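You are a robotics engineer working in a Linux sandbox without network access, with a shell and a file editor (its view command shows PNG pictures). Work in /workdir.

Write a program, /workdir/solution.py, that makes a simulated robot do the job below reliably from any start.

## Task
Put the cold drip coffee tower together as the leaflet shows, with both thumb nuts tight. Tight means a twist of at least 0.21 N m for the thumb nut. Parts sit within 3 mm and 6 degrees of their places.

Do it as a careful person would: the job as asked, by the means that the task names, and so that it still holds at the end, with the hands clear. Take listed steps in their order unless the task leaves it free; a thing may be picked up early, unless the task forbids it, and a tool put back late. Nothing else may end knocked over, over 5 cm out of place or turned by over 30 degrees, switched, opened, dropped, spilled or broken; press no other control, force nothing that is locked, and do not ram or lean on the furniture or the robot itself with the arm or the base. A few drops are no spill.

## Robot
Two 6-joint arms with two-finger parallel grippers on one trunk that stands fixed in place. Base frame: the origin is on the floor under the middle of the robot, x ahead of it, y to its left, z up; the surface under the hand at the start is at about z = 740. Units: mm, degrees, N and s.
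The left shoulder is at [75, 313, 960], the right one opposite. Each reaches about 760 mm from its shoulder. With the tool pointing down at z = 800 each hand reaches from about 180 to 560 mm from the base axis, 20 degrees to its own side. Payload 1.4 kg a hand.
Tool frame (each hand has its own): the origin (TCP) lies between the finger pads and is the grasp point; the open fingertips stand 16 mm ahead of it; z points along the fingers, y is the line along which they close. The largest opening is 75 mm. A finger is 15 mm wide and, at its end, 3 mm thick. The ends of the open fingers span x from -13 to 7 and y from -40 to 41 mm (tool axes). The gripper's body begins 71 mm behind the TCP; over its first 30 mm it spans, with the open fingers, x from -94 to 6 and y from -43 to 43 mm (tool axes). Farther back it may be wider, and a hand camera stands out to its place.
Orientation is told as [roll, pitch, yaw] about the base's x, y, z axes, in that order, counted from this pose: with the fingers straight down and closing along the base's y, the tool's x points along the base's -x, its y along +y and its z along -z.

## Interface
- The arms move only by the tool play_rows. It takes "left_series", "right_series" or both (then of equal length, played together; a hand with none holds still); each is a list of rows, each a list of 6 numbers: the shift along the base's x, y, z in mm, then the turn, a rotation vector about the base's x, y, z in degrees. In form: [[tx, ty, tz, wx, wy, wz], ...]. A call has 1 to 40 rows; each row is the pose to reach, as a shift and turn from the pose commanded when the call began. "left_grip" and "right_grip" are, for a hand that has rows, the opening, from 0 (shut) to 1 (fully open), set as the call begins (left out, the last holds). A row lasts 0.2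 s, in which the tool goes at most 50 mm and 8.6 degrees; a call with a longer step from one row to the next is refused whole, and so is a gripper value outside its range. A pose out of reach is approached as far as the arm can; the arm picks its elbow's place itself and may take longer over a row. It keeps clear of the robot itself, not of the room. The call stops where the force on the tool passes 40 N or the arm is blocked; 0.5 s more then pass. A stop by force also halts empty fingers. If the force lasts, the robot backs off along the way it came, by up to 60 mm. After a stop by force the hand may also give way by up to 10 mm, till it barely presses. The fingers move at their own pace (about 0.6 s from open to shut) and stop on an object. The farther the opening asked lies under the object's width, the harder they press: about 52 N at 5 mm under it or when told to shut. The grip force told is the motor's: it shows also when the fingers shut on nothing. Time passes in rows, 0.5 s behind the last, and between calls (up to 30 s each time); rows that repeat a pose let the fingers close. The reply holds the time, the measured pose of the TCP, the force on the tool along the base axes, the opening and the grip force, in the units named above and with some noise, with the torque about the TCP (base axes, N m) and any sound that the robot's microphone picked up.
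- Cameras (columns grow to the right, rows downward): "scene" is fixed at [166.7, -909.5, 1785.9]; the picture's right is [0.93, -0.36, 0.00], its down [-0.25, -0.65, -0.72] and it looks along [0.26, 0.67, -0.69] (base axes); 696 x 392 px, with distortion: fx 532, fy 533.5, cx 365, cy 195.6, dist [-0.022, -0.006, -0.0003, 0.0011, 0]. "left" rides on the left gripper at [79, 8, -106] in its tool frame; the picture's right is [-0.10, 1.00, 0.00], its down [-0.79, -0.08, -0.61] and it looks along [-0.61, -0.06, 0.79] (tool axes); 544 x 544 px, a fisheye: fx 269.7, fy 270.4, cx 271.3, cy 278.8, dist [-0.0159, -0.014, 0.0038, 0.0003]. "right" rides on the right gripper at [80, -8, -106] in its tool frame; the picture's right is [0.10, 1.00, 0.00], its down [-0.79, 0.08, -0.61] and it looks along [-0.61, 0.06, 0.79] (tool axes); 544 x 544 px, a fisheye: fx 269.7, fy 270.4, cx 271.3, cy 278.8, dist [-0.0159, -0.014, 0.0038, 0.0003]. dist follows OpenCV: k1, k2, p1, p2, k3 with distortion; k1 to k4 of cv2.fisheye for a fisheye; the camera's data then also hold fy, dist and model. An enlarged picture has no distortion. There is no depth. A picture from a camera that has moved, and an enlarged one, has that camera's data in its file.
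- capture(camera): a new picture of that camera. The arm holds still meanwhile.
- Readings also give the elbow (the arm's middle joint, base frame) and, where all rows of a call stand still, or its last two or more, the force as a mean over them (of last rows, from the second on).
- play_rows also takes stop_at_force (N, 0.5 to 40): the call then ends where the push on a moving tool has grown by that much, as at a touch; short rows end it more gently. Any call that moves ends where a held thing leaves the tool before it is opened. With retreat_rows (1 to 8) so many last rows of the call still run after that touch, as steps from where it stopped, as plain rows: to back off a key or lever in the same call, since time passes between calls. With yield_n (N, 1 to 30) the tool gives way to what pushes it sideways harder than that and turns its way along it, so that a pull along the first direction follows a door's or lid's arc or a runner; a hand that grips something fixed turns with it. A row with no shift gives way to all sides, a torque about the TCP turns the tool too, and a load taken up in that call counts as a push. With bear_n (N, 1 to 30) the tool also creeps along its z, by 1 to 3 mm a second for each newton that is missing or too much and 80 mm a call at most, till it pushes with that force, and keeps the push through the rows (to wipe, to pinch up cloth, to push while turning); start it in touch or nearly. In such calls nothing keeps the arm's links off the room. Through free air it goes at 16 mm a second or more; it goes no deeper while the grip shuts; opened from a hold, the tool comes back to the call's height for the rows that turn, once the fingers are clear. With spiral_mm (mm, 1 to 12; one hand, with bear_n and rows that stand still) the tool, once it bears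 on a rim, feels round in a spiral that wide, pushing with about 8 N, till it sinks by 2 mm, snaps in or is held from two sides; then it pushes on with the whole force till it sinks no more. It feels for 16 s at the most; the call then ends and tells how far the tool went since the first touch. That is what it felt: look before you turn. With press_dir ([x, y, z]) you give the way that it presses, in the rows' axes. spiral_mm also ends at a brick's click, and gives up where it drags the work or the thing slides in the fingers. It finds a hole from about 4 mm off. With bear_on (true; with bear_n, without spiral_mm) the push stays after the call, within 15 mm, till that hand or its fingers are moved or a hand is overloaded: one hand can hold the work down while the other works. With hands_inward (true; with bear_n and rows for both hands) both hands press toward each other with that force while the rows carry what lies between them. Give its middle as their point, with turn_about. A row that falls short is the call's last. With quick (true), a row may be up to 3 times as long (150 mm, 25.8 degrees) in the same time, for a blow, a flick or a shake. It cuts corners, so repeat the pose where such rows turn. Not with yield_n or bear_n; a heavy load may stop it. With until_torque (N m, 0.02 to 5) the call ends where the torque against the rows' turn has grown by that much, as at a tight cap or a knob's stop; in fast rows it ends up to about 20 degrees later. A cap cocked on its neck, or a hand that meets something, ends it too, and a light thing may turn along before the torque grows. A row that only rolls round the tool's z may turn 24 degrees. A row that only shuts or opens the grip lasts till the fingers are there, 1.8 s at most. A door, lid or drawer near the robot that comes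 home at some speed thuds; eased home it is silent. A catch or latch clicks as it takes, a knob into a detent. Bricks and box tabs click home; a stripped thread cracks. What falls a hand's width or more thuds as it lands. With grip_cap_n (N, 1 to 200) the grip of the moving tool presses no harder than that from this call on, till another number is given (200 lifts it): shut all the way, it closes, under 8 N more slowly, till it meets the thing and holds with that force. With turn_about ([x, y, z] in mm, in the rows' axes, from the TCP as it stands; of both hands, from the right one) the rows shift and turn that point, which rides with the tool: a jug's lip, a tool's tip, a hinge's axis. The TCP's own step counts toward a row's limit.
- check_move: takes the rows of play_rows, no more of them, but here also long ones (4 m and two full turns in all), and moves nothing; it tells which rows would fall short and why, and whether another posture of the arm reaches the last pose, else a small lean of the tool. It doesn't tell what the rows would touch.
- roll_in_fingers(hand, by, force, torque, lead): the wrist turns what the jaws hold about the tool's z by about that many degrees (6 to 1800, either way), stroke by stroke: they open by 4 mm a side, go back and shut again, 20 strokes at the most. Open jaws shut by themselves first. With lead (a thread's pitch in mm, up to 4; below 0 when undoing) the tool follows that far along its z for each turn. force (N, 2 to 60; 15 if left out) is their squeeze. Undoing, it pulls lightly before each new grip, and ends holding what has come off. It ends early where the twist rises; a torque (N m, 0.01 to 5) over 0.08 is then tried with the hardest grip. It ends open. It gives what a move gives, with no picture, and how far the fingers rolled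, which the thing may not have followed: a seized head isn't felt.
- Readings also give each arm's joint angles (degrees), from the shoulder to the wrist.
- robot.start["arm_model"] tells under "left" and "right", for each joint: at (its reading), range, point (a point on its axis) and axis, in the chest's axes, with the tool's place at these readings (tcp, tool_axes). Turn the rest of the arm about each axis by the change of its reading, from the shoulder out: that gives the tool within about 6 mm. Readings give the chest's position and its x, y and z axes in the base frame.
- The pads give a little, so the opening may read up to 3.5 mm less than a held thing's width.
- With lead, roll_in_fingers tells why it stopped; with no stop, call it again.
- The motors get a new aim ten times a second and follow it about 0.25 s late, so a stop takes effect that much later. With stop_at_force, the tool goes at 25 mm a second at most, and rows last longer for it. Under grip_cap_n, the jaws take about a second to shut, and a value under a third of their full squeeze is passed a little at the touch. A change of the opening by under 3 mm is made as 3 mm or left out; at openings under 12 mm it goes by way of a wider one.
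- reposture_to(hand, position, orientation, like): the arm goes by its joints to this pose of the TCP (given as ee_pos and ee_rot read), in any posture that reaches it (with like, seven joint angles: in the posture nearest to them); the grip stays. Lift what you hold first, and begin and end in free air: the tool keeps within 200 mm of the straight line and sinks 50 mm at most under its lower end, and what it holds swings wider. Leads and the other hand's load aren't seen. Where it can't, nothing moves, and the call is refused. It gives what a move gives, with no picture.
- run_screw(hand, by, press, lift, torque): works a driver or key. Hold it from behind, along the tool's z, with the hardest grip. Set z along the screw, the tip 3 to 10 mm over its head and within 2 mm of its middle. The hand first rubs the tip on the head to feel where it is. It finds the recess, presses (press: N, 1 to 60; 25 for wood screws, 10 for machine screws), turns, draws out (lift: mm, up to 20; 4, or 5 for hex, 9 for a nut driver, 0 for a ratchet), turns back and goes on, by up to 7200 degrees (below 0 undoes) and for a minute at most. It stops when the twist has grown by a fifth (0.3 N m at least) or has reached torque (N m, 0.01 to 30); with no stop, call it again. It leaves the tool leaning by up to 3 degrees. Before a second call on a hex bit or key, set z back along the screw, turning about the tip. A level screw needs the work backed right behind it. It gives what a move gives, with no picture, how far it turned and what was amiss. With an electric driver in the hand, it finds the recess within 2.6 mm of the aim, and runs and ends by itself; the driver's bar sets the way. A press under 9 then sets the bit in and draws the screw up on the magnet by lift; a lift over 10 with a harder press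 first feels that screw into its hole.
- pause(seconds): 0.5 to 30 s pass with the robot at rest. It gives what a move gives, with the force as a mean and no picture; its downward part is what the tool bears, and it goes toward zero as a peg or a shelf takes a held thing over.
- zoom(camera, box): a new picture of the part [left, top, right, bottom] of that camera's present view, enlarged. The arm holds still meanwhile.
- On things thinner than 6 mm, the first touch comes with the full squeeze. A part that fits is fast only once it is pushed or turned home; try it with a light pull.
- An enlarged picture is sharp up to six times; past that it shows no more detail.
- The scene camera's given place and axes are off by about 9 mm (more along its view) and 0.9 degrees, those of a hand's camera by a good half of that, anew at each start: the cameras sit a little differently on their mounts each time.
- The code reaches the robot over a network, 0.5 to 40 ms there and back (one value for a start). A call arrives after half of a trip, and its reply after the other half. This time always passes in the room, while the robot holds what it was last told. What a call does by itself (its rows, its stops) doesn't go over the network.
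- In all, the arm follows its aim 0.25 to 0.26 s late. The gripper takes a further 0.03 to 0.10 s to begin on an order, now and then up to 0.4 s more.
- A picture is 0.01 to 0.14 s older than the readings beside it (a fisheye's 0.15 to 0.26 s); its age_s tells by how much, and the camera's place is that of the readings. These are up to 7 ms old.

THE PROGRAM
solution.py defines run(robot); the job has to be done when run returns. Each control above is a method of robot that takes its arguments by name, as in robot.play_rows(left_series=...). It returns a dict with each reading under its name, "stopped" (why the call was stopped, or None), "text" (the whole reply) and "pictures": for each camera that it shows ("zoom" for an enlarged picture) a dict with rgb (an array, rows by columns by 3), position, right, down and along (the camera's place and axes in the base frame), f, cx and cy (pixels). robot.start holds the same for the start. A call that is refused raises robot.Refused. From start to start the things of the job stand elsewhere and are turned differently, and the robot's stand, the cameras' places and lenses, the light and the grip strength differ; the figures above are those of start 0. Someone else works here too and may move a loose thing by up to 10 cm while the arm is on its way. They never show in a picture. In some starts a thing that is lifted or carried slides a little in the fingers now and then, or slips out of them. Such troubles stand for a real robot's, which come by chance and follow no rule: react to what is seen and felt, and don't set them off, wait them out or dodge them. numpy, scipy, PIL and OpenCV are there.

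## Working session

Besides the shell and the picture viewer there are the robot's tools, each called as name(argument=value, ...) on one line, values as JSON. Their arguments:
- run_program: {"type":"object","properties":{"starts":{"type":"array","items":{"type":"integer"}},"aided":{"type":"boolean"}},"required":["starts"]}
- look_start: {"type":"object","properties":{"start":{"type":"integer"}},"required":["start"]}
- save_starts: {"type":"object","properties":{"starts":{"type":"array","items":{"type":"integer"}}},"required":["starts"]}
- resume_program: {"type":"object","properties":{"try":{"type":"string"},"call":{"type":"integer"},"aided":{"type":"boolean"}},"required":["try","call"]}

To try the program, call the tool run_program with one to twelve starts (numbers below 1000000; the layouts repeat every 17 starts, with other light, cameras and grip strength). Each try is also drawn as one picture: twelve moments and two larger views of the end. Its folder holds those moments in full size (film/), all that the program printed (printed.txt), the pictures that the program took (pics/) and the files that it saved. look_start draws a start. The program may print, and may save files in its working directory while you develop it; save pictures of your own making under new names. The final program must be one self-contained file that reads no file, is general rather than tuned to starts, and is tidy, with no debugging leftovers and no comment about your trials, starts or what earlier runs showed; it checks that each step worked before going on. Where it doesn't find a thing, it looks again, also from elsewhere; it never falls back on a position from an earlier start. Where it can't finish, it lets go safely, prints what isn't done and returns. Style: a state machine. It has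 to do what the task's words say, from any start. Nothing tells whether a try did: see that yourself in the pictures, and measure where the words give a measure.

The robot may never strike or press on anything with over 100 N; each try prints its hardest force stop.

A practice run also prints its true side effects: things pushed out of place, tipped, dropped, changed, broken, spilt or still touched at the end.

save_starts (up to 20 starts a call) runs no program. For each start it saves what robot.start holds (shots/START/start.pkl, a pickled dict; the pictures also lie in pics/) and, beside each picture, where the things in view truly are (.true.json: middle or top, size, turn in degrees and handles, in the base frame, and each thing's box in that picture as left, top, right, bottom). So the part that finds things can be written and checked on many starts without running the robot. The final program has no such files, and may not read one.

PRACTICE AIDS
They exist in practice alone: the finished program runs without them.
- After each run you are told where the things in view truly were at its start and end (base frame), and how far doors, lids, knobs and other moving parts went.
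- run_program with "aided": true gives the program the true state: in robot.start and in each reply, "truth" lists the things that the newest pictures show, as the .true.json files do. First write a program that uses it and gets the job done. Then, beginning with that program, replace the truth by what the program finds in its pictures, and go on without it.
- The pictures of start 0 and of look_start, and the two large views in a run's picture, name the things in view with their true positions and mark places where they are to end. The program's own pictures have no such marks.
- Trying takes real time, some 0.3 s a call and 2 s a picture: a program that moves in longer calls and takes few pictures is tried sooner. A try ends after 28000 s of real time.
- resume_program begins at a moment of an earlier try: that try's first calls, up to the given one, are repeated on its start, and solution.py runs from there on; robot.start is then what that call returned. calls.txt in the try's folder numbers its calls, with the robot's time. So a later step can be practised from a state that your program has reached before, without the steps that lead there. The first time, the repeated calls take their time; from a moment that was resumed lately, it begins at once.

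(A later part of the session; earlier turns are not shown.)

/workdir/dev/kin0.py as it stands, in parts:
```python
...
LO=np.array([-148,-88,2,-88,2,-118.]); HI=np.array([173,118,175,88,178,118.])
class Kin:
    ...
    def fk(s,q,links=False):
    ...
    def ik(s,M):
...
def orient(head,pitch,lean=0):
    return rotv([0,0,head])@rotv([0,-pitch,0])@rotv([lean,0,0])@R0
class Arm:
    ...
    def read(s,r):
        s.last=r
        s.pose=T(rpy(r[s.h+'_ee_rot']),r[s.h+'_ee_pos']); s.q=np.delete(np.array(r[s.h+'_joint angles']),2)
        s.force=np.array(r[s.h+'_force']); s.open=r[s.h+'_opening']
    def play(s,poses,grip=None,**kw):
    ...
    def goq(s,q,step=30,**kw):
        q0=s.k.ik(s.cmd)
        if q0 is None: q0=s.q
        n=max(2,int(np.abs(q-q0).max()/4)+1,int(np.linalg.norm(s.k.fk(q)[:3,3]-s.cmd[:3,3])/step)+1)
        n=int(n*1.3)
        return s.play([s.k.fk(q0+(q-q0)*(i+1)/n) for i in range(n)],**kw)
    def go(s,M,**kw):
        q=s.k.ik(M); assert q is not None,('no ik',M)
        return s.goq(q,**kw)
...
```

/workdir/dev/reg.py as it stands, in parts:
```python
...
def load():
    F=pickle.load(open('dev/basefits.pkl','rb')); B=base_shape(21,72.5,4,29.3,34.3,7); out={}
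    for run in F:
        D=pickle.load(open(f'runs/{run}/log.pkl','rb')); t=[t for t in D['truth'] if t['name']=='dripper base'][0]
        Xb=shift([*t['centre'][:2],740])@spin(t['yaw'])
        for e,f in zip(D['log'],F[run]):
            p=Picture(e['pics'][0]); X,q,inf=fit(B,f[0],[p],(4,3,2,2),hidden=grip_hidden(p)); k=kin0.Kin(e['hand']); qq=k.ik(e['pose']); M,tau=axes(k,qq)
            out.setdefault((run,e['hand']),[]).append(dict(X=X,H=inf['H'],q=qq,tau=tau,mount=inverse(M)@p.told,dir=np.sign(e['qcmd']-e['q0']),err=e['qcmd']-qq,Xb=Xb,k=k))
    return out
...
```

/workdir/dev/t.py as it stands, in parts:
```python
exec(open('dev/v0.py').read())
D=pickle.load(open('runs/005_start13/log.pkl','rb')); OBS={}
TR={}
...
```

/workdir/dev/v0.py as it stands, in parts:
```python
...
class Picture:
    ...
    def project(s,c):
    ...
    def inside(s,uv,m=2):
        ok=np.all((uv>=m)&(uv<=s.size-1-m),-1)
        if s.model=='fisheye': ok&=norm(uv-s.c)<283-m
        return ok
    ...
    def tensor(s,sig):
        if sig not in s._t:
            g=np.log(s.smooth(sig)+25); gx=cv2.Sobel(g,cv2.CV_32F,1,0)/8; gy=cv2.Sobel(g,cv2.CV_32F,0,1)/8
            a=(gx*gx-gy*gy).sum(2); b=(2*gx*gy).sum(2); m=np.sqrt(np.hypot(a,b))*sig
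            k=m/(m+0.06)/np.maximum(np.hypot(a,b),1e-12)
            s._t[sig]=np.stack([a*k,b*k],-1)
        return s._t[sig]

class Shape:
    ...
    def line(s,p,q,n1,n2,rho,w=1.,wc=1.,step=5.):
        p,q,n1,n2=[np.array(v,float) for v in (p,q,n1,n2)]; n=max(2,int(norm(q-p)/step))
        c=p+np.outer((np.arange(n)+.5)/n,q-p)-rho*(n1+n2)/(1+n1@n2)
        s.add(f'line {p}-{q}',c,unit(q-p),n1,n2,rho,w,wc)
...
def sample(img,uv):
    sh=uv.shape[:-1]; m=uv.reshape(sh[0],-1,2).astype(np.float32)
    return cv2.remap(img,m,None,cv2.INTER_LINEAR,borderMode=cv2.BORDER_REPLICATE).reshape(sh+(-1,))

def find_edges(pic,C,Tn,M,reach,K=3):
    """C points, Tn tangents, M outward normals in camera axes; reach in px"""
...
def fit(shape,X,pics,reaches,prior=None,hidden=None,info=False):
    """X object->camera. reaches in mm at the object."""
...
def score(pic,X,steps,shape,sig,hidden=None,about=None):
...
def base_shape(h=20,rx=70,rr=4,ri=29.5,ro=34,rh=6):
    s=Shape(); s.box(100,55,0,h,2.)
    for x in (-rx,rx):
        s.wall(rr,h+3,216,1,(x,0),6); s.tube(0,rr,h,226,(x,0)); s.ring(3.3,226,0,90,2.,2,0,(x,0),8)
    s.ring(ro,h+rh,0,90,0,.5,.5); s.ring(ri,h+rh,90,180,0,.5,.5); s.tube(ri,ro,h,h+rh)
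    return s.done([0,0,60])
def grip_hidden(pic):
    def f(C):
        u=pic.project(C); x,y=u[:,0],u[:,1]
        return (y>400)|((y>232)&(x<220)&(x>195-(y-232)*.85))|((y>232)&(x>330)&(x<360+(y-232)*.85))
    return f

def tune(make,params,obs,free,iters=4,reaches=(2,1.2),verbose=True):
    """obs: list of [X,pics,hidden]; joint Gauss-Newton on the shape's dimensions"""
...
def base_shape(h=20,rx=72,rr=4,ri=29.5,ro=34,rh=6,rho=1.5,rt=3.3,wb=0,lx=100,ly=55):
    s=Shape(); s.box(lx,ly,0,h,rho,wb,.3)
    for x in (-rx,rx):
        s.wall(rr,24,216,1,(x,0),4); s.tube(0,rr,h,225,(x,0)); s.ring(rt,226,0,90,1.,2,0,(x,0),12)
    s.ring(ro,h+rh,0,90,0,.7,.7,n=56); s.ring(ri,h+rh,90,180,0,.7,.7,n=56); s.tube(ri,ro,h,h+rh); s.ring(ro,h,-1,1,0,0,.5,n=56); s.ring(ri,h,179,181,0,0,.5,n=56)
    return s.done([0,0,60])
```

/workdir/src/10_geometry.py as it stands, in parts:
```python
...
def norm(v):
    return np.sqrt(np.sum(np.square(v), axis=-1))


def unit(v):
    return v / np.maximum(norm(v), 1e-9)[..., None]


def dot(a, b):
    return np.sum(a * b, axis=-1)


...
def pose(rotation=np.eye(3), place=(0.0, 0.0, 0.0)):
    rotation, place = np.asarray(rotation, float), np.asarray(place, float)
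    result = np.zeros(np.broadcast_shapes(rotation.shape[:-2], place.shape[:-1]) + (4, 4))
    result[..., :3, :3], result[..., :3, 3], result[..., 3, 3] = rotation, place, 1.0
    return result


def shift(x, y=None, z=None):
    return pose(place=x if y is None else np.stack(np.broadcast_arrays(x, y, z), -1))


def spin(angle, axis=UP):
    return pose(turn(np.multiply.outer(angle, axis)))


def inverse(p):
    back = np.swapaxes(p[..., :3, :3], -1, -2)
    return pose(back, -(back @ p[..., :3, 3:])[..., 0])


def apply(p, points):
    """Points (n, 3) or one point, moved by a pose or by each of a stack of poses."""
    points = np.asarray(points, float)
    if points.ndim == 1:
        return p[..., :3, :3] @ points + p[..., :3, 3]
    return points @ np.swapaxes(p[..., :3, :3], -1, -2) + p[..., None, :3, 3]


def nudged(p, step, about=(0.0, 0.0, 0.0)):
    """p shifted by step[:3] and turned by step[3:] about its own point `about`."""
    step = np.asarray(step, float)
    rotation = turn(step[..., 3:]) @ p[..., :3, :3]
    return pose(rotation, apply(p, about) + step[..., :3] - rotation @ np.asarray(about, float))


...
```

View /workdir/dev/m.png

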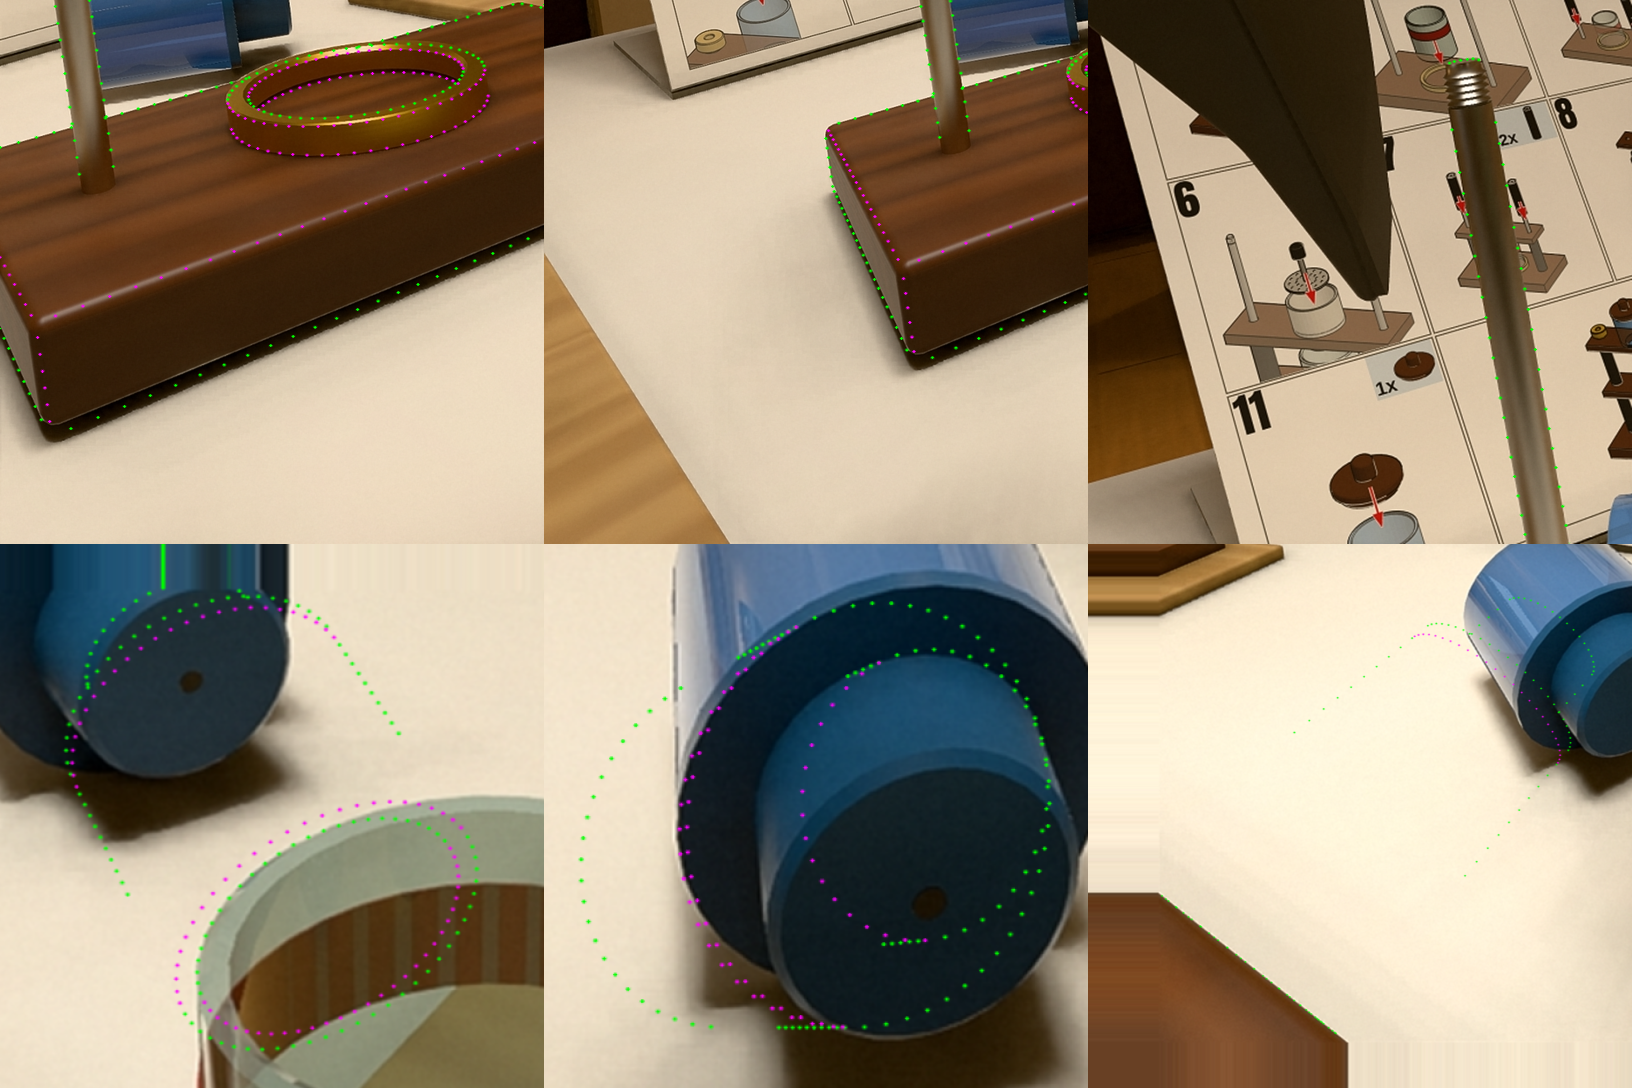

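```bash
cd /workdir
cat > dev/t2.py <<'EOF'
exec(open('dev/v0.py').read())
D=pickle.load(open('runs/005_start13/log.pkl','rb'))
G=[e for e in D['log'] if e['tag']=='gripper']
br=lambda x:(255*(x/255.)**.5).astype(np.uint8)
def rect(e,plane,off,step,k=2.6):
    pics=[Picture(p) for p in e['pics']]; M=nudged(inverse(pics[0].told)@e['poses']['left'],step)
    a,z=np.meshgrid(np.arange(120,-170,-1/k) if plane=='x' else np.arange(-110,110,1/k),np.arange(-270,40,1/k))
    P=np.stack([a,a*0+off,z],-1) if plane=='x' else np.stack([a*0+off,a,z],-1)
    C=apply(M,P.reshape(-1,3)).reshape(P.shape); u=pics[1].project(C)
    im=np.where(pics[1].inside(u)[...,None],sample(pics[1].rgb,u),sample(pics[0].rgb,pics[0].project(C))); im=np.ascontiguousarray(br(im))
    for v in range(-260,121,20):
        x=int((120-v)*k) if plane=='x' else int((v+110)*k); y=int((v+270)*k); c=(255,0,0) if v==0 else (0,255,255)
        o=im.copy(); cv2.line(o,(x,0),(x,2000),c); cv2.line(o,(0,y),(2000,y),c); im=cv2.addWeighted(im,.65,o,.35,0)
        cv2.putText(im,str(v),(x+2,12),0,.4,(255,255,255)); cv2.putText(im,str(v),(2,y-2),0,.4,(255,255,255))
    return im
import sys
Image.fromarray(np.hstack([rect(G[1],'x',0,[0,0,0,0,0,0]),rect(G[4],'y',0,[0,0,0,0,0,0])])).save('dev/m.png')
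F=[e for e in D['log'] if e['tag']=='fingers']
print([(e['hand'],e['open'][e['hand']]) for e in F])
ims=[cv2.resize(br(p['rgb'][::-1,::-1]),(300,300)) for e in (F[0],F[1],F[3],F[5]) for p in e['pics'][2:0:-1]]
Image.fromarray(np.vstack([np.hstack(ims[:4]),np.hstack(ims[4:])])).save('dev/m2.png')
EOF
python3 dev/t2.py
```

```text
[('left', 74.9), ('left', 44.9), ('left', 19.1), ('left', 0.0), ('left', 74.9), ('right', 74.9), ('right', 44.9), ('right', 19.1), ('right', 0.0), ('right', 74.9)]
```

View /workdir/dev/m.png

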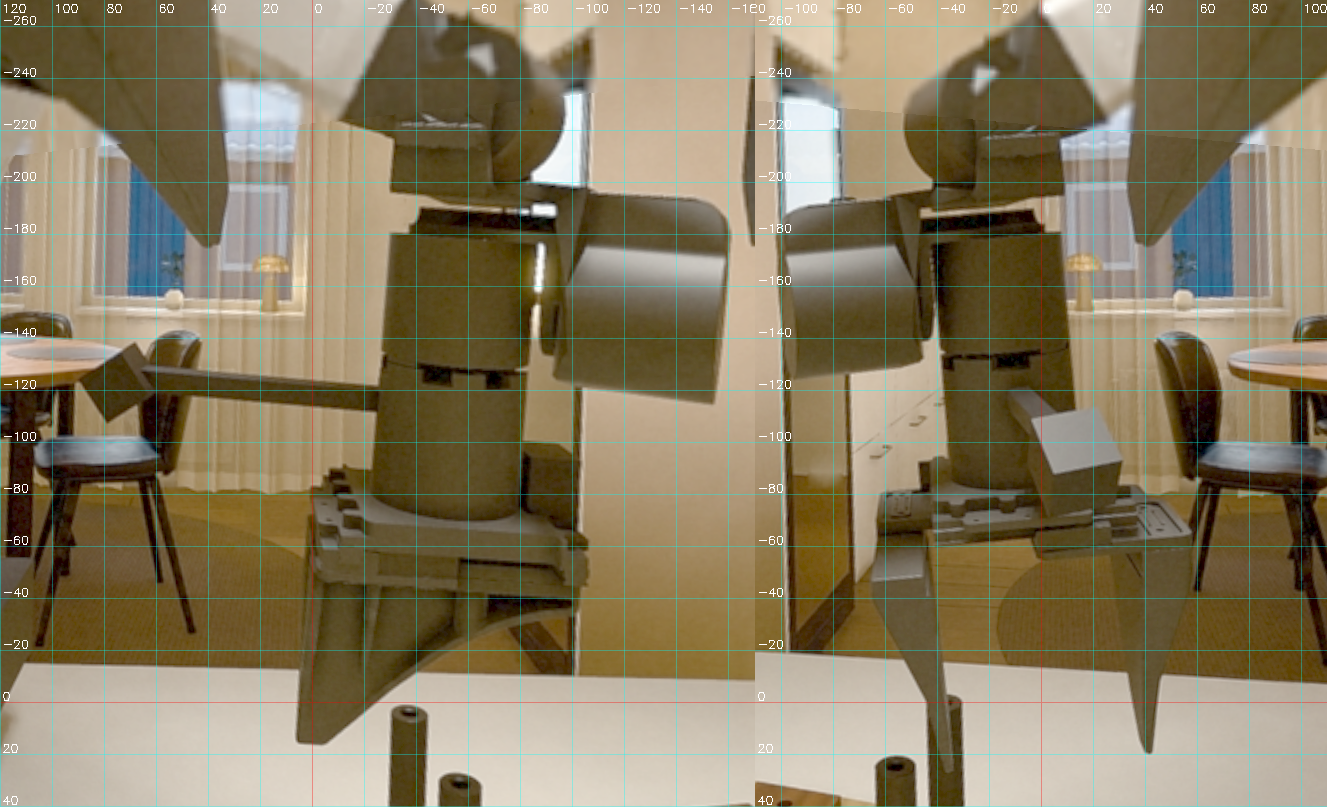

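View /workdir/dev/m2.png

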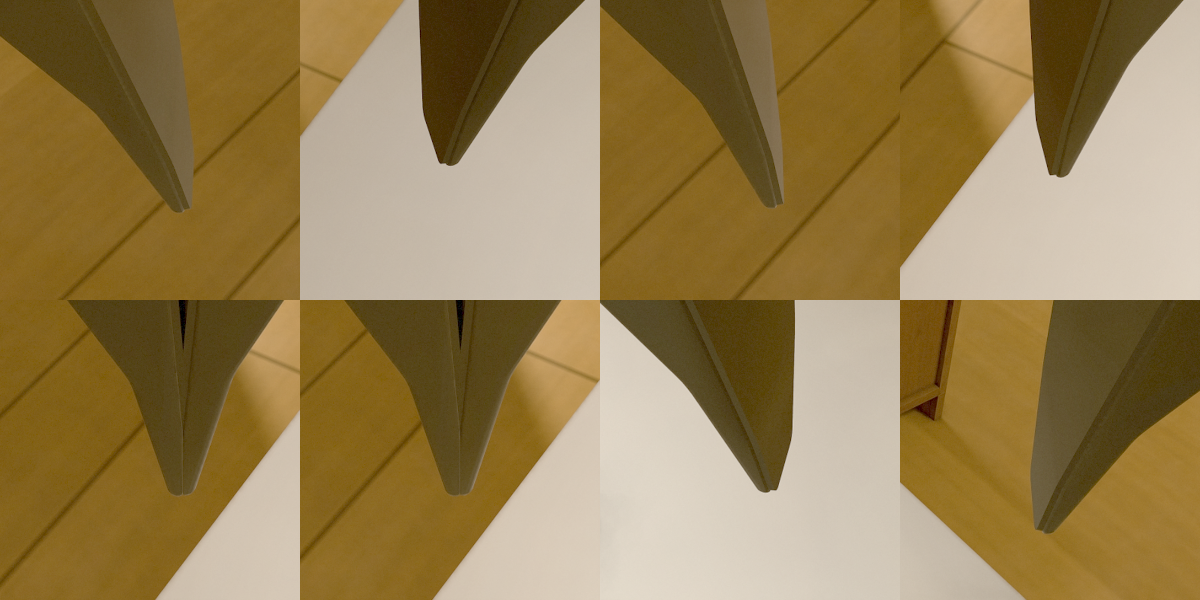

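```bash
cd /workdir
sed -i 's/base_shape(21,72.5,4,29.3,34.3,7)/base_shape(22,72,4,29,34.5,7,3.2,3.3,0)/' dev/reg.py && python3 dev/reg2.py | grep -v -e 'sign' -e 'offs+tau  ' -e 'offs+dir'
cat > dev/t2.py <<'EOF'
exec(open('dev/v0.py').read())
from scipy.optimize import least_squares
D=pickle.load(open('runs/005_start13/log.pkl','rb'))
F=[e for e in D['log'] if e['tag']=='fingers']
def segs(P,w):
    t0,t1,zk,t2,xa,xb,xk,yb=P; out=[]
    for s in (1,-1):
        y=lambda t:s*(w/2+t)
        out+=[([6,y(t0),15],[6+xk*.9,y(t1-.15),zk+1.5]),([6+xk,y(t1),zk],[6+xk,y(t2),-20]),([6,y(.6),16],[6,y(t0-.6),16])]
        if w>40: out+=[([5,y(0),16],[xa+1,y(0),16]),([xa,y(yb*0),16],[xb,y(yb),-3])]
    return np.array(out,float)
obs=[]
for e in F:
    w=e['open'][e['hand']]; pics=[Picture(p) for p in e['pics']]
    obs.append(dict(h=e['hand'],w=w,pics=pics,X=inverse(pics[0].told)@e['pose']))
P=np.array([3,6,-3,12,-5,-24,0,0.]); mounts={h:np.zeros(6) for h in ('left','right')}
def pts(P,o):
    S=segs(P,o['w']); f=np.linspace(.1,.9,8)[:,None]
    return (S[:,:1]+(S[:,1:]-S[:,:1])*f).reshape(-1,3),np.repeat(unit(S[:,1]-S[:,0]),8,0)
for h in mounts:
    o=[o for o in obs if o['h']==h][0]; Q,t=pts(P,o); best=0
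    for d in np.array(np.meshgrid(*[np.arange(-8,8.1,.7)]*2,np.arange(-9,9.1,1.5))).reshape(3,-1).T:
        X=nudged(o['X'],np.r_[d,0,0,0]); p=o['pics'][0]; u=p.project(apply(X,Q)); dd=unit(p.project(apply(X,Q+t*.1))-u); g=sample(p.tensor(1.),u)
        v=-(g[:,0]*(dd[:,0]**2-dd[:,1]**2)+g[:,1]*2*dd[:,0]*dd[:,1]).mean()
        if v>best: best=v; mounts[h]=np.r_[d,0,0,0]
print(mounts)
for reach in (20,14,10,8,6,4,4):
    M=[]
    for o in obs:
        X=nudged(o['X'],mounts[o['h']]); Q,t=pts(P,o); C=apply(X,Q)
        for p in o['pics'][1:]:
            i=np.flatnonzero(p.inside(p.project(C),25)); Tn=t[i]@X[:3,:3].T
            u,n,off,st=find_edges(p,C[i],Tn,np.cross(Tn,C[i]),reach); k=st[:,0]>.06
            M.append((o,p,i[k],(u+n*off[:,:1])[k],n[k]))
    def res(x):
        m=dict(left=x[8:14],right=x[14:])
        return np.concatenate([dot(p.project(apply(nudged(o['X'],m[o['h']]),pts(x[:8],o)[0][i]))-u,n) for o,p,i,u,n in M]+[x[11:14]*8,x[17:20]*8,(x[6:8])*3])
    s=least_squares(res,np.r_[P,mounts['left'],mounts['right']],loss='cauchy',f_scale=reach/5,max_nfev=15); P=s.x[:8]; mounts=dict(left=s.x[8:14],right=s.x[14:])
print(P,mounts,np.median(np.abs(s.fun)))
ims=[]
for o in (obs[0],obs[3],obs[5]):
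    for p in o['pics'][1:]:
        im=(255*(p.rgb/255.)**.5).astype(np.uint8)
        for u in p.project(apply(nudged(o['X'],mounts[o['h']]),pts(P,o)[0])): cv2.circle(im,(int(u[0]),int(u[1])),2,(0,255,0),-1)
        ims.append(cv2.resize(im[::-1,::-1],(280,280)))
Image.fromarray(np.hstack(ims)).save('dev/m.png')
EOF
python3 dev/t2.py
```

```text
start13 left offs               [1.71 2.68 2.69 0.55 0.31 0.34]
start13 left offs+tau+dir       [0.9  2.21 2.26 0.55 0.29 0.36]
[ 6.   -1.43 -4.88 -1.58 -0.67  0.1  -7.38  4.55  1.43]
[[-1.12  0.54 -3.28  4.54 -0.1  -1.2 ]
 [-0.    0.02  0.51 -0.61  0.46  0.  ]
 [-0.24 -0.05 -0.05 -0.15 -0.12 -0.2 ]]
start13 left offs+tau+dir+gain  [0.98 2.3  2.17 0.55 0.27 0.37]
start13 right offs               [1.09 1.51 2.42 0.32 0.36 0.22]
start13 right offs+tau+dir       [0.85 1.45 1.66 0.37 0.36 0.17]
[ 1.48  5.29 -8.5   0.95 -0.07 -0.16  4.73  2.11  0.49]
[[ 0.09  0.21 -0.74 -1.14 -0.31  0.57]
 [-0.    0.03  0.06 -0.05  0.3  -0.  ]
 [-0.14  0.   -0.03 -0.08 -0.08 -0.13]]
start13 right offs+tau+dir+gain  [0.77 1.31 1.71 0.36 0.29 0.14]
start30 left offs               [1.44 1.89 2.92 0.56 0.38 0.35]
start30 left offs+tau+dir       [1.05 1.92 3.21 0.56 0.24 0.32]
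[-4.43  1.8   1.87 -0.46 -0.91 -0.03 -8.94  6.41  1.08]
[[-0.88  0.92 -1.3   4.13  0.2  -1.14]
 [-0.    0.01  0.11 -0.1  -0.21 -0.  ]
 [-0.19 -0.04 -0.06 -0.05 -0.07 -0.09]]
start30 left offs+tau+dir+gain  [0.85 1.96 2.93 0.53 0.25 0.37]
start30 right offs               [1.09 1.57 1.76 0.42 0.36 0.23]
start30 right offs+tau+dir       [0.85 1.49 1.58 0.37 0.27 0.22]
[-0.77  3.85 -1.98  0.03 -0.32 -0.13  4.86  2.52  0.25]
[[-0.07 -0.23 -0.31 -1.28 -0.41 -0.3 ]
 [ 0.    0.05 -0.    0.3   0.32  0.  ]
 [-0.14 -0.04  0.   -0.05 -0.08 -0.23]]
start30 right offs+tau+dir+gain  [0.76 1.31 1.56 0.33 0.3  0.25]
start4 left offs               [0.96 1.4  2.34 0.38 0.21 0.21]
start4 left offs+tau+dir       [0.45 1.1  2.17 0.36 0.26 0.15]
[ 1.29  0.63 -5.73 -0.87 -0.36 -0.07  3.34 -2.86  1.11]
[[-1.1  -0.59 -0.64 -1.08 -2.68  2.51]
 [-0.    0.06  0.23  0.01  0.05  0.  ]
 [-0.14 -0.02  0.03 -0.01 -0.06 -0.14]]
start4 left offs+tau+dir+gain  [0.54 1.14 2.04 0.29 0.24 0.14]
start4 right offs               [2.08 1.33 2.09 0.59 0.48 0.25]
start4 right offs+tau+dir       [1.55 0.82 1.36 0.46 0.48 0.34]
[ 0.46 -2.25 -7.06 -0.55 -0.65  0.16 -7.42 -5.29 -1.25]
[[-2.   -0.32 -0.75  3.44 -2.64  3.46]
 [ 0.    0.07  0.22  0.2   0.22  0.  ]
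 [-0.19 -0.07 -0.1  -0.17 -0.19 -0.19]]
start4 right offs+tau+dir+gain  [1.21 0.87 1.45 0.43 0.51 0.37]
{'left': array([-3.8,  3.2,  6. ,  0. ,  0. ,  0. ]), 'right': array([-2.4, -1. ,  3. ,  0. ,  0. ,  0. ])}
[  3.08   6.14 -14.08   8.56  -5.2  -21.84   2.47   0.02] {'left': array([-3.5 ,  2.89,  6.94,  0.  , -0.78, -0.88]), 'right': array([-2.58, -1.24,  3.89, -0.02,  1.12,  0.14])} 0.5844115249723799
```

View /workdir/dev/m.png

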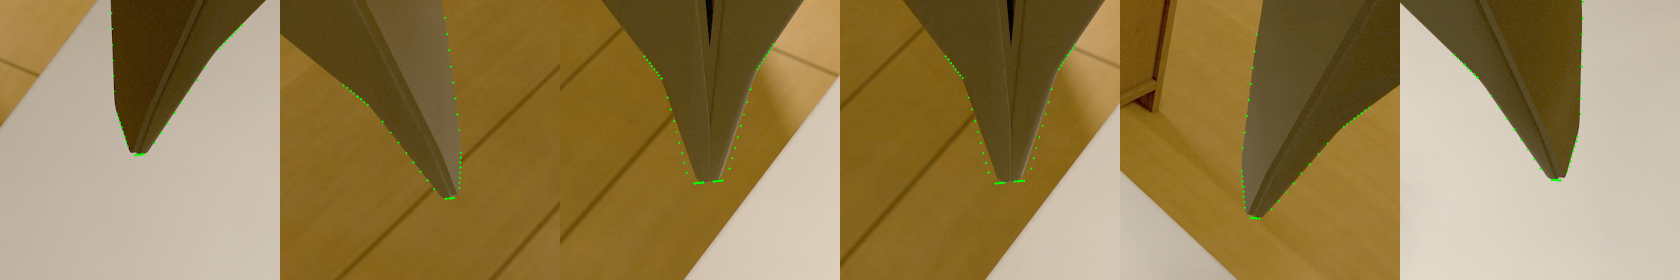

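```bash
cd /workdir
cp dev/t2.py dev/fingers.py
cat > dev/mk.sh <<'EOF'
#!/bin/bash
# prototype build: geometry + v0 + kin0 + given file
cd /workdir; (cat src/10_geometry.py; grep -v '^exec' dev/v0.py; sed 's/\bproject(/project0(/; s/\bT(/TT(/g' dev/kin0.py; cat $1) > solution.py
EOF
chmod +x dev/mk.sh; cat > dev/x1.py <<'EOF'
LOG=[]
BS=base_shape(22,72,4,29,34.5,7,3.2,3.3,0); BS0=base_shape(21,72.5,4,29,34.5,7,2,3.3,.3)
def zoom_pts(robot,h,p,C,m=4):
    u=p.project(C); lo=np.clip(u.min(0)-m,0,543); hi=np.clip(u.max(0)+m,1,544)
    return robot.zoom(camera=h,box=[int(lo[0]),int(lo[1]),int(hi[0]+1),int(hi[1]+1)])['pictures']['zoom']
def look(robot,a,Xb,X=None):
    d=robot.capture(camera=a.h)['pictures'][a.h]; p=Picture(d); hid=grip_hidden(p)
    if X is None:
        X=inverse(p.told)@Xb
        g=np.array([[0,0,0,a,b,c] for a in np.arange(-9,9.1,.75) for b in np.arange(-9,9.1,.75) for c in (-6,-3,0,3,6)])
        Xs,sc=score(p,X,g,BS0,2.,hid,about=inverse(X)[:3,3])
        X=max((fit(BS0,Xs[i],[p],[12,8,5,3,2],hidden=hid) for i in np.argsort(-sc)[:4]),key=lambda r:r[1])[0]
    ds=[d]
    for P in ([[x,y,22] for x in (-100,100) for y in (-55,55)],[[72,0,232],[72,0,140],[60,12,200],[84,-12,200]],[[-72,0,232],[-72,0,140],[-60,12,200],[-84,-12,200]]):
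        try: ds.append(zoom_pts(robot,a.h,p,apply(X,P)))
        except robot.Refused: pass
    return ds,X
def run(robot):
    A={h:Arm(robot,h) for h in ['left','right']}
    t=[t for t in robot.start['truth'] if t['name']=='dripper base'][0]; B=np.array(t['centre']); Xb=shift([*t['centre'][:2],740])@spin(t['yaw'])
    rng=np.random.default_rng(int(robot.start['pictures']['scene']['position'][0]**2))
    park={h:TT(orient(a.k.sg*40,10),[250,480*a.k.sg,980]) for h,a in A.items()}
    for h,a in A.items(): a.go(park[h])
    for h,a in A.items():
        sg=a.k.sg; n=0
        ds=[robot.capture(camera=h)['pictures'][h]]+[robot.zoom(camera=h,box=b)['pictures']['zoom'] for b in ([160,225,240,305],[302,225,382,305])]
        LOG.append(dict(tag='fingers',hand=h,pose=a.pose,pics=ds,open={h:a.open}))
        while n<22:
            p=np.array([rng.uniform(240,420),sg*rng.uniform(0,300),rng.uniform(880,1080)])
            hd=np.degrees(np.arctan2(B[1]-p[1],B[0]-p[0]))+rng.uniform(-25,25)
            M=TT(orient(hd,rng.uniform(0,70),rng.uniform(-25,25)),p); q=a.k.ik(M)
            if q is None or (q<LO+5).any() or (q>HI-5).any(): continue
            cam=M@np.array([79,0,-106,1.]); al=M[:3,:3]@[-0.61,0,0.79]; dn=M[:3,:3]@[-0.79,0,-0.61]
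            ok=True
            for X in [B+[0,0,-110],B+[0,0,100]]:
                v=X-cam[:3]; v/=np.linalg.norm(v)
                ok&=v@al>0.7 and v@dn<0.15
            if not ok: continue
            q0=a.k.ik(a.cmd)
            for s in np.linspace(0,1,12)[1:]:
                F=a.k.fk(q0+(q-q0)*s)
                for c in [[0,40,16],[0,-40,16],[-100,45,-70],[-100,-45,-70],[95,0,-106]]:
                    X=(F@np.r_[c,1.])[:3]
                    if X[2]<870 or (X[2]<1005 and np.hypot(*(X-B)[:2])<125) or (X[0]<190 and X[2]<960) or X[0]<140: ok=False
            if not ok: continue
            a.goq(q); n+=1; r0=a.pose.copy(); early=robot.capture(camera=h)['pictures'][h] if n<5 else None
            a.read(robot.pause(seconds=.6))
            ds,X=look(robot,a,Xb)
            LOG.append(dict(tag='pose',hand=h,qcmd=q,q0=q0,pose=a.pose,pose0=r0,pics=ds,X=X,early=early))
            if n in (11,22):
                M=a.cmd.copy()
                for dith in (0,1):
                    for d in [[1,0,0],[2,0,0],[1,0,0],[1,1,0],[1,2,0],[1,1,0],[1,1,-2],[1,1,-6]]:
                        M2=shift(d)@M; q=a.k.ik(M2)
                        rows=[a.k.fk(q+s) for s in (1.,-.8,.6,-.45,.3,-.15)] if dith else []
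                        a.play(rows+[M2]*3); ds,_=look(robot,a,Xb,X)
                        LOG.append(dict(tag='step',dith=dith,hand=h,cmd=M2,pose=a.pose,pics=ds,X=X))
        a.go(TT(orient(sg*0,10),[250,300*sg,1020])); a.go(park[h])
    pickle.dump(dict(log=LOG,Xb=Xb),open('log.pkl','wb'))
EOF
dev/mk.sh dev/x1.py; python3 -c "import solution"
```

```text
(no output)
```

run_program(starts=[13,9], aided=true)

```text
start 13: the program ran to its end; ended at 375 s after 604 calls; force stops 0; side effects: none; picture: runs/006_start13/film.png
truly, at the start (base frame, mm): dripper base middle [470.0, -62.0, 853.0], turned 83.0 degrees; pillar sleeve middle [397.0, 264.0, 791.0], turned -81.0 degrees; pillar sleeve middle [420.0, -370.0, 791.0], turned -90.0 degrees; dripper shelf middle [601.0, 226.0, 754.0], turned -79.0 degrees; pillar sleeve middle [408.0, 195.0, 791.0], turned -81.0 degrees; pillar sleeve middle [420.0, -300.0, 791.0], turned -90.0 degrees; dripper shelf middle [507.0, 211.0, 754.0], turned -82.0 degrees; small carafe middle [510.0, -235.0, 781.0], turned -90.0 degrees; filter cup middle [601.0, -392.0, 776.0], turned 25.0 degrees; coffee sieve middle [560.0, -300.0, 772.0], turned -90.0 degrees; dripper tank middle [620.0, -88.0, 768.0], turned 152.0 degrees; knobbed lid middle [518.0, -402.0, 763.0], turned 101.0 degrees; thumb nut middle [453.0, 126.0, 756.0], turned 144.0 degrees; thumb nut middle [493.0, -295.0, 756.0], turned -34.0 degrees; dripper cup board middle [520.0, -300.0, 753.0], turned -90.0 degrees; dripper frame board middle [507.0, 211.0, 753.0], turned -81.0 degrees
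truly, at the end (base frame, mm): dripper base middle [470.0, -62.0, 853.0], turned 83.0 degrees; pillar sleeve middle [397.0, 264.0, 791.0], turned -81.0 degrees; pillar sleeve middle [420.0, -370.0, 791.0], turned -90.0 degrees; dripper shelf middle [601.0, 226.0, 754.0], turned -79.0 degrees; pillar sleeve middle [408.0, 195.0, 791.0], turned -81.0 degrees; pillar sleeve middle [420.0, -300.0, 791.0], turned -90.0 degrees; dripper shelf middle [507.0, 211.0, 754.0], turned -82.0 degrees; small carafe middle [510.0, -235.0, 781.0], turned -90.0 degrees; filter cup middle [601.0, -392.0, 776.0], turned 25.0 degrees; coffee sieve middle [560.0, -300.0, 772.0], turned -90.0 degrees; dripper tank middle [620.0, -88.0, 768.0], turned 152.0 degrees; knobbed lid middle [518.0, -402.0, 763.0], turned 101.0 degrees; thumb nut middle [453.0, 126.0, 756.0], turned 144.0 degrees; thumb nut middle [493.0, -295.0, 756.0], turned -34.0 degrees; dripper cup board middle [520.0, -300.0, 753.0], turned -90.0 degrees; dripper frame board middle [507.0, 211.0, 753.0], turned -81.0 degrees

start 9: the program ran to its end; ended at 378 s after 604 calls; force stops 0; side effects: none; picture: runs/006_start9/film.png
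truly, at the start (base frame, mm): dripper base middle [488.0, -11.0, 853.0], turned -165.0 degrees; pillar sleeve middle [477.0, 265.0, 791.0], turned -87.0 degrees; pillar sleeve middle [478.0, -333.0, 791.0], turned -87.0 degrees; dripper shelf middle [685.0, 176.0, 754.0], turned 73.0 degrees; pillar sleeve middle [480.0, 195.0, 791.0], turned -87.0 degrees; pillar sleeve middle [475.0, -263.0, 791.0], turned -87.0 degrees; dripper shelf middle [580.0, 200.0, 754.0], turned -88.0 degrees; small carafe middle [521.0, -178.0, 781.0], turned 77.0 degrees; filter cup middle [682.0, -327.0, 776.0], turned 15.0 degrees; coffee sieve middle [568.0, -259.0, 772.0], turned 10.0 degrees; dripper tank middle [689.0, -227.0, 789.0], turned 44.0 degrees; knobbed lid middle [560.0, -347.0, 763.0], turned -77.0 degrees; thumb nut middle [433.0, 223.0, 751.0], turned -75.0 degrees; thumb nut middle [448.0, -144.0, 750.0], turned 85.0 degrees; dripper frame board middle [580.0, 200.0, 753.0], turned -87.0 degrees; dripper cup board middle [575.0, -259.0, 753.0], turned -87.0 degrees
truly, at the end (base frame, mm): dripper base middle [488.0, -11.0, 853.0], turned -165.0 degrees; pillar sleeve middle [477.0, 265.0, 791.0], turned -87.0 degrees; pillar sleeve middle [478.0, -333.0, 791.0], turned -87.0 degrees; dripper shelf middle [685.0, 176.0, 754.0], turned 73.0 degrees; pillar sleeve middle [480.0, 195.0, 791.0], turned -87.0 degrees; pillar sleeve middle [475.0, -263.0, 791.0], turned -87.0 degrees; dripper shelf middle [580.0, 200.0, 754.0], turned -88.0 degrees; small carafe middle [521.0, -178.0, 781.0], turned 77.0 degrees; filter cup middle [682.0, -327.0, 776.0], turned 15.0 degrees; coffee sieve middle [568.0, -259.0, 772.0], turned 10.0 degrees; dripper tank middle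 [689.0, -227.0, 789.0], turned 44.0 degrees; knobbed lid middle [560.0, -347.0, 763.0], turned -77.0 degrees; thumb nut middle [433.0, 223.0, 751.0], turned -75.0 degrees; thumb nut middle [448.0, -144.0, 750.0], turned 85.0 degrees; tea towel middle [152.0, -850.0, 880.0], its own corners [[-63.0, -692.0, 880.0], [-66.0, -992.0, 881.0], [357.0, -1001.0, 880.0], [359.0, -701.0, 880.0]], 100% lying open
```

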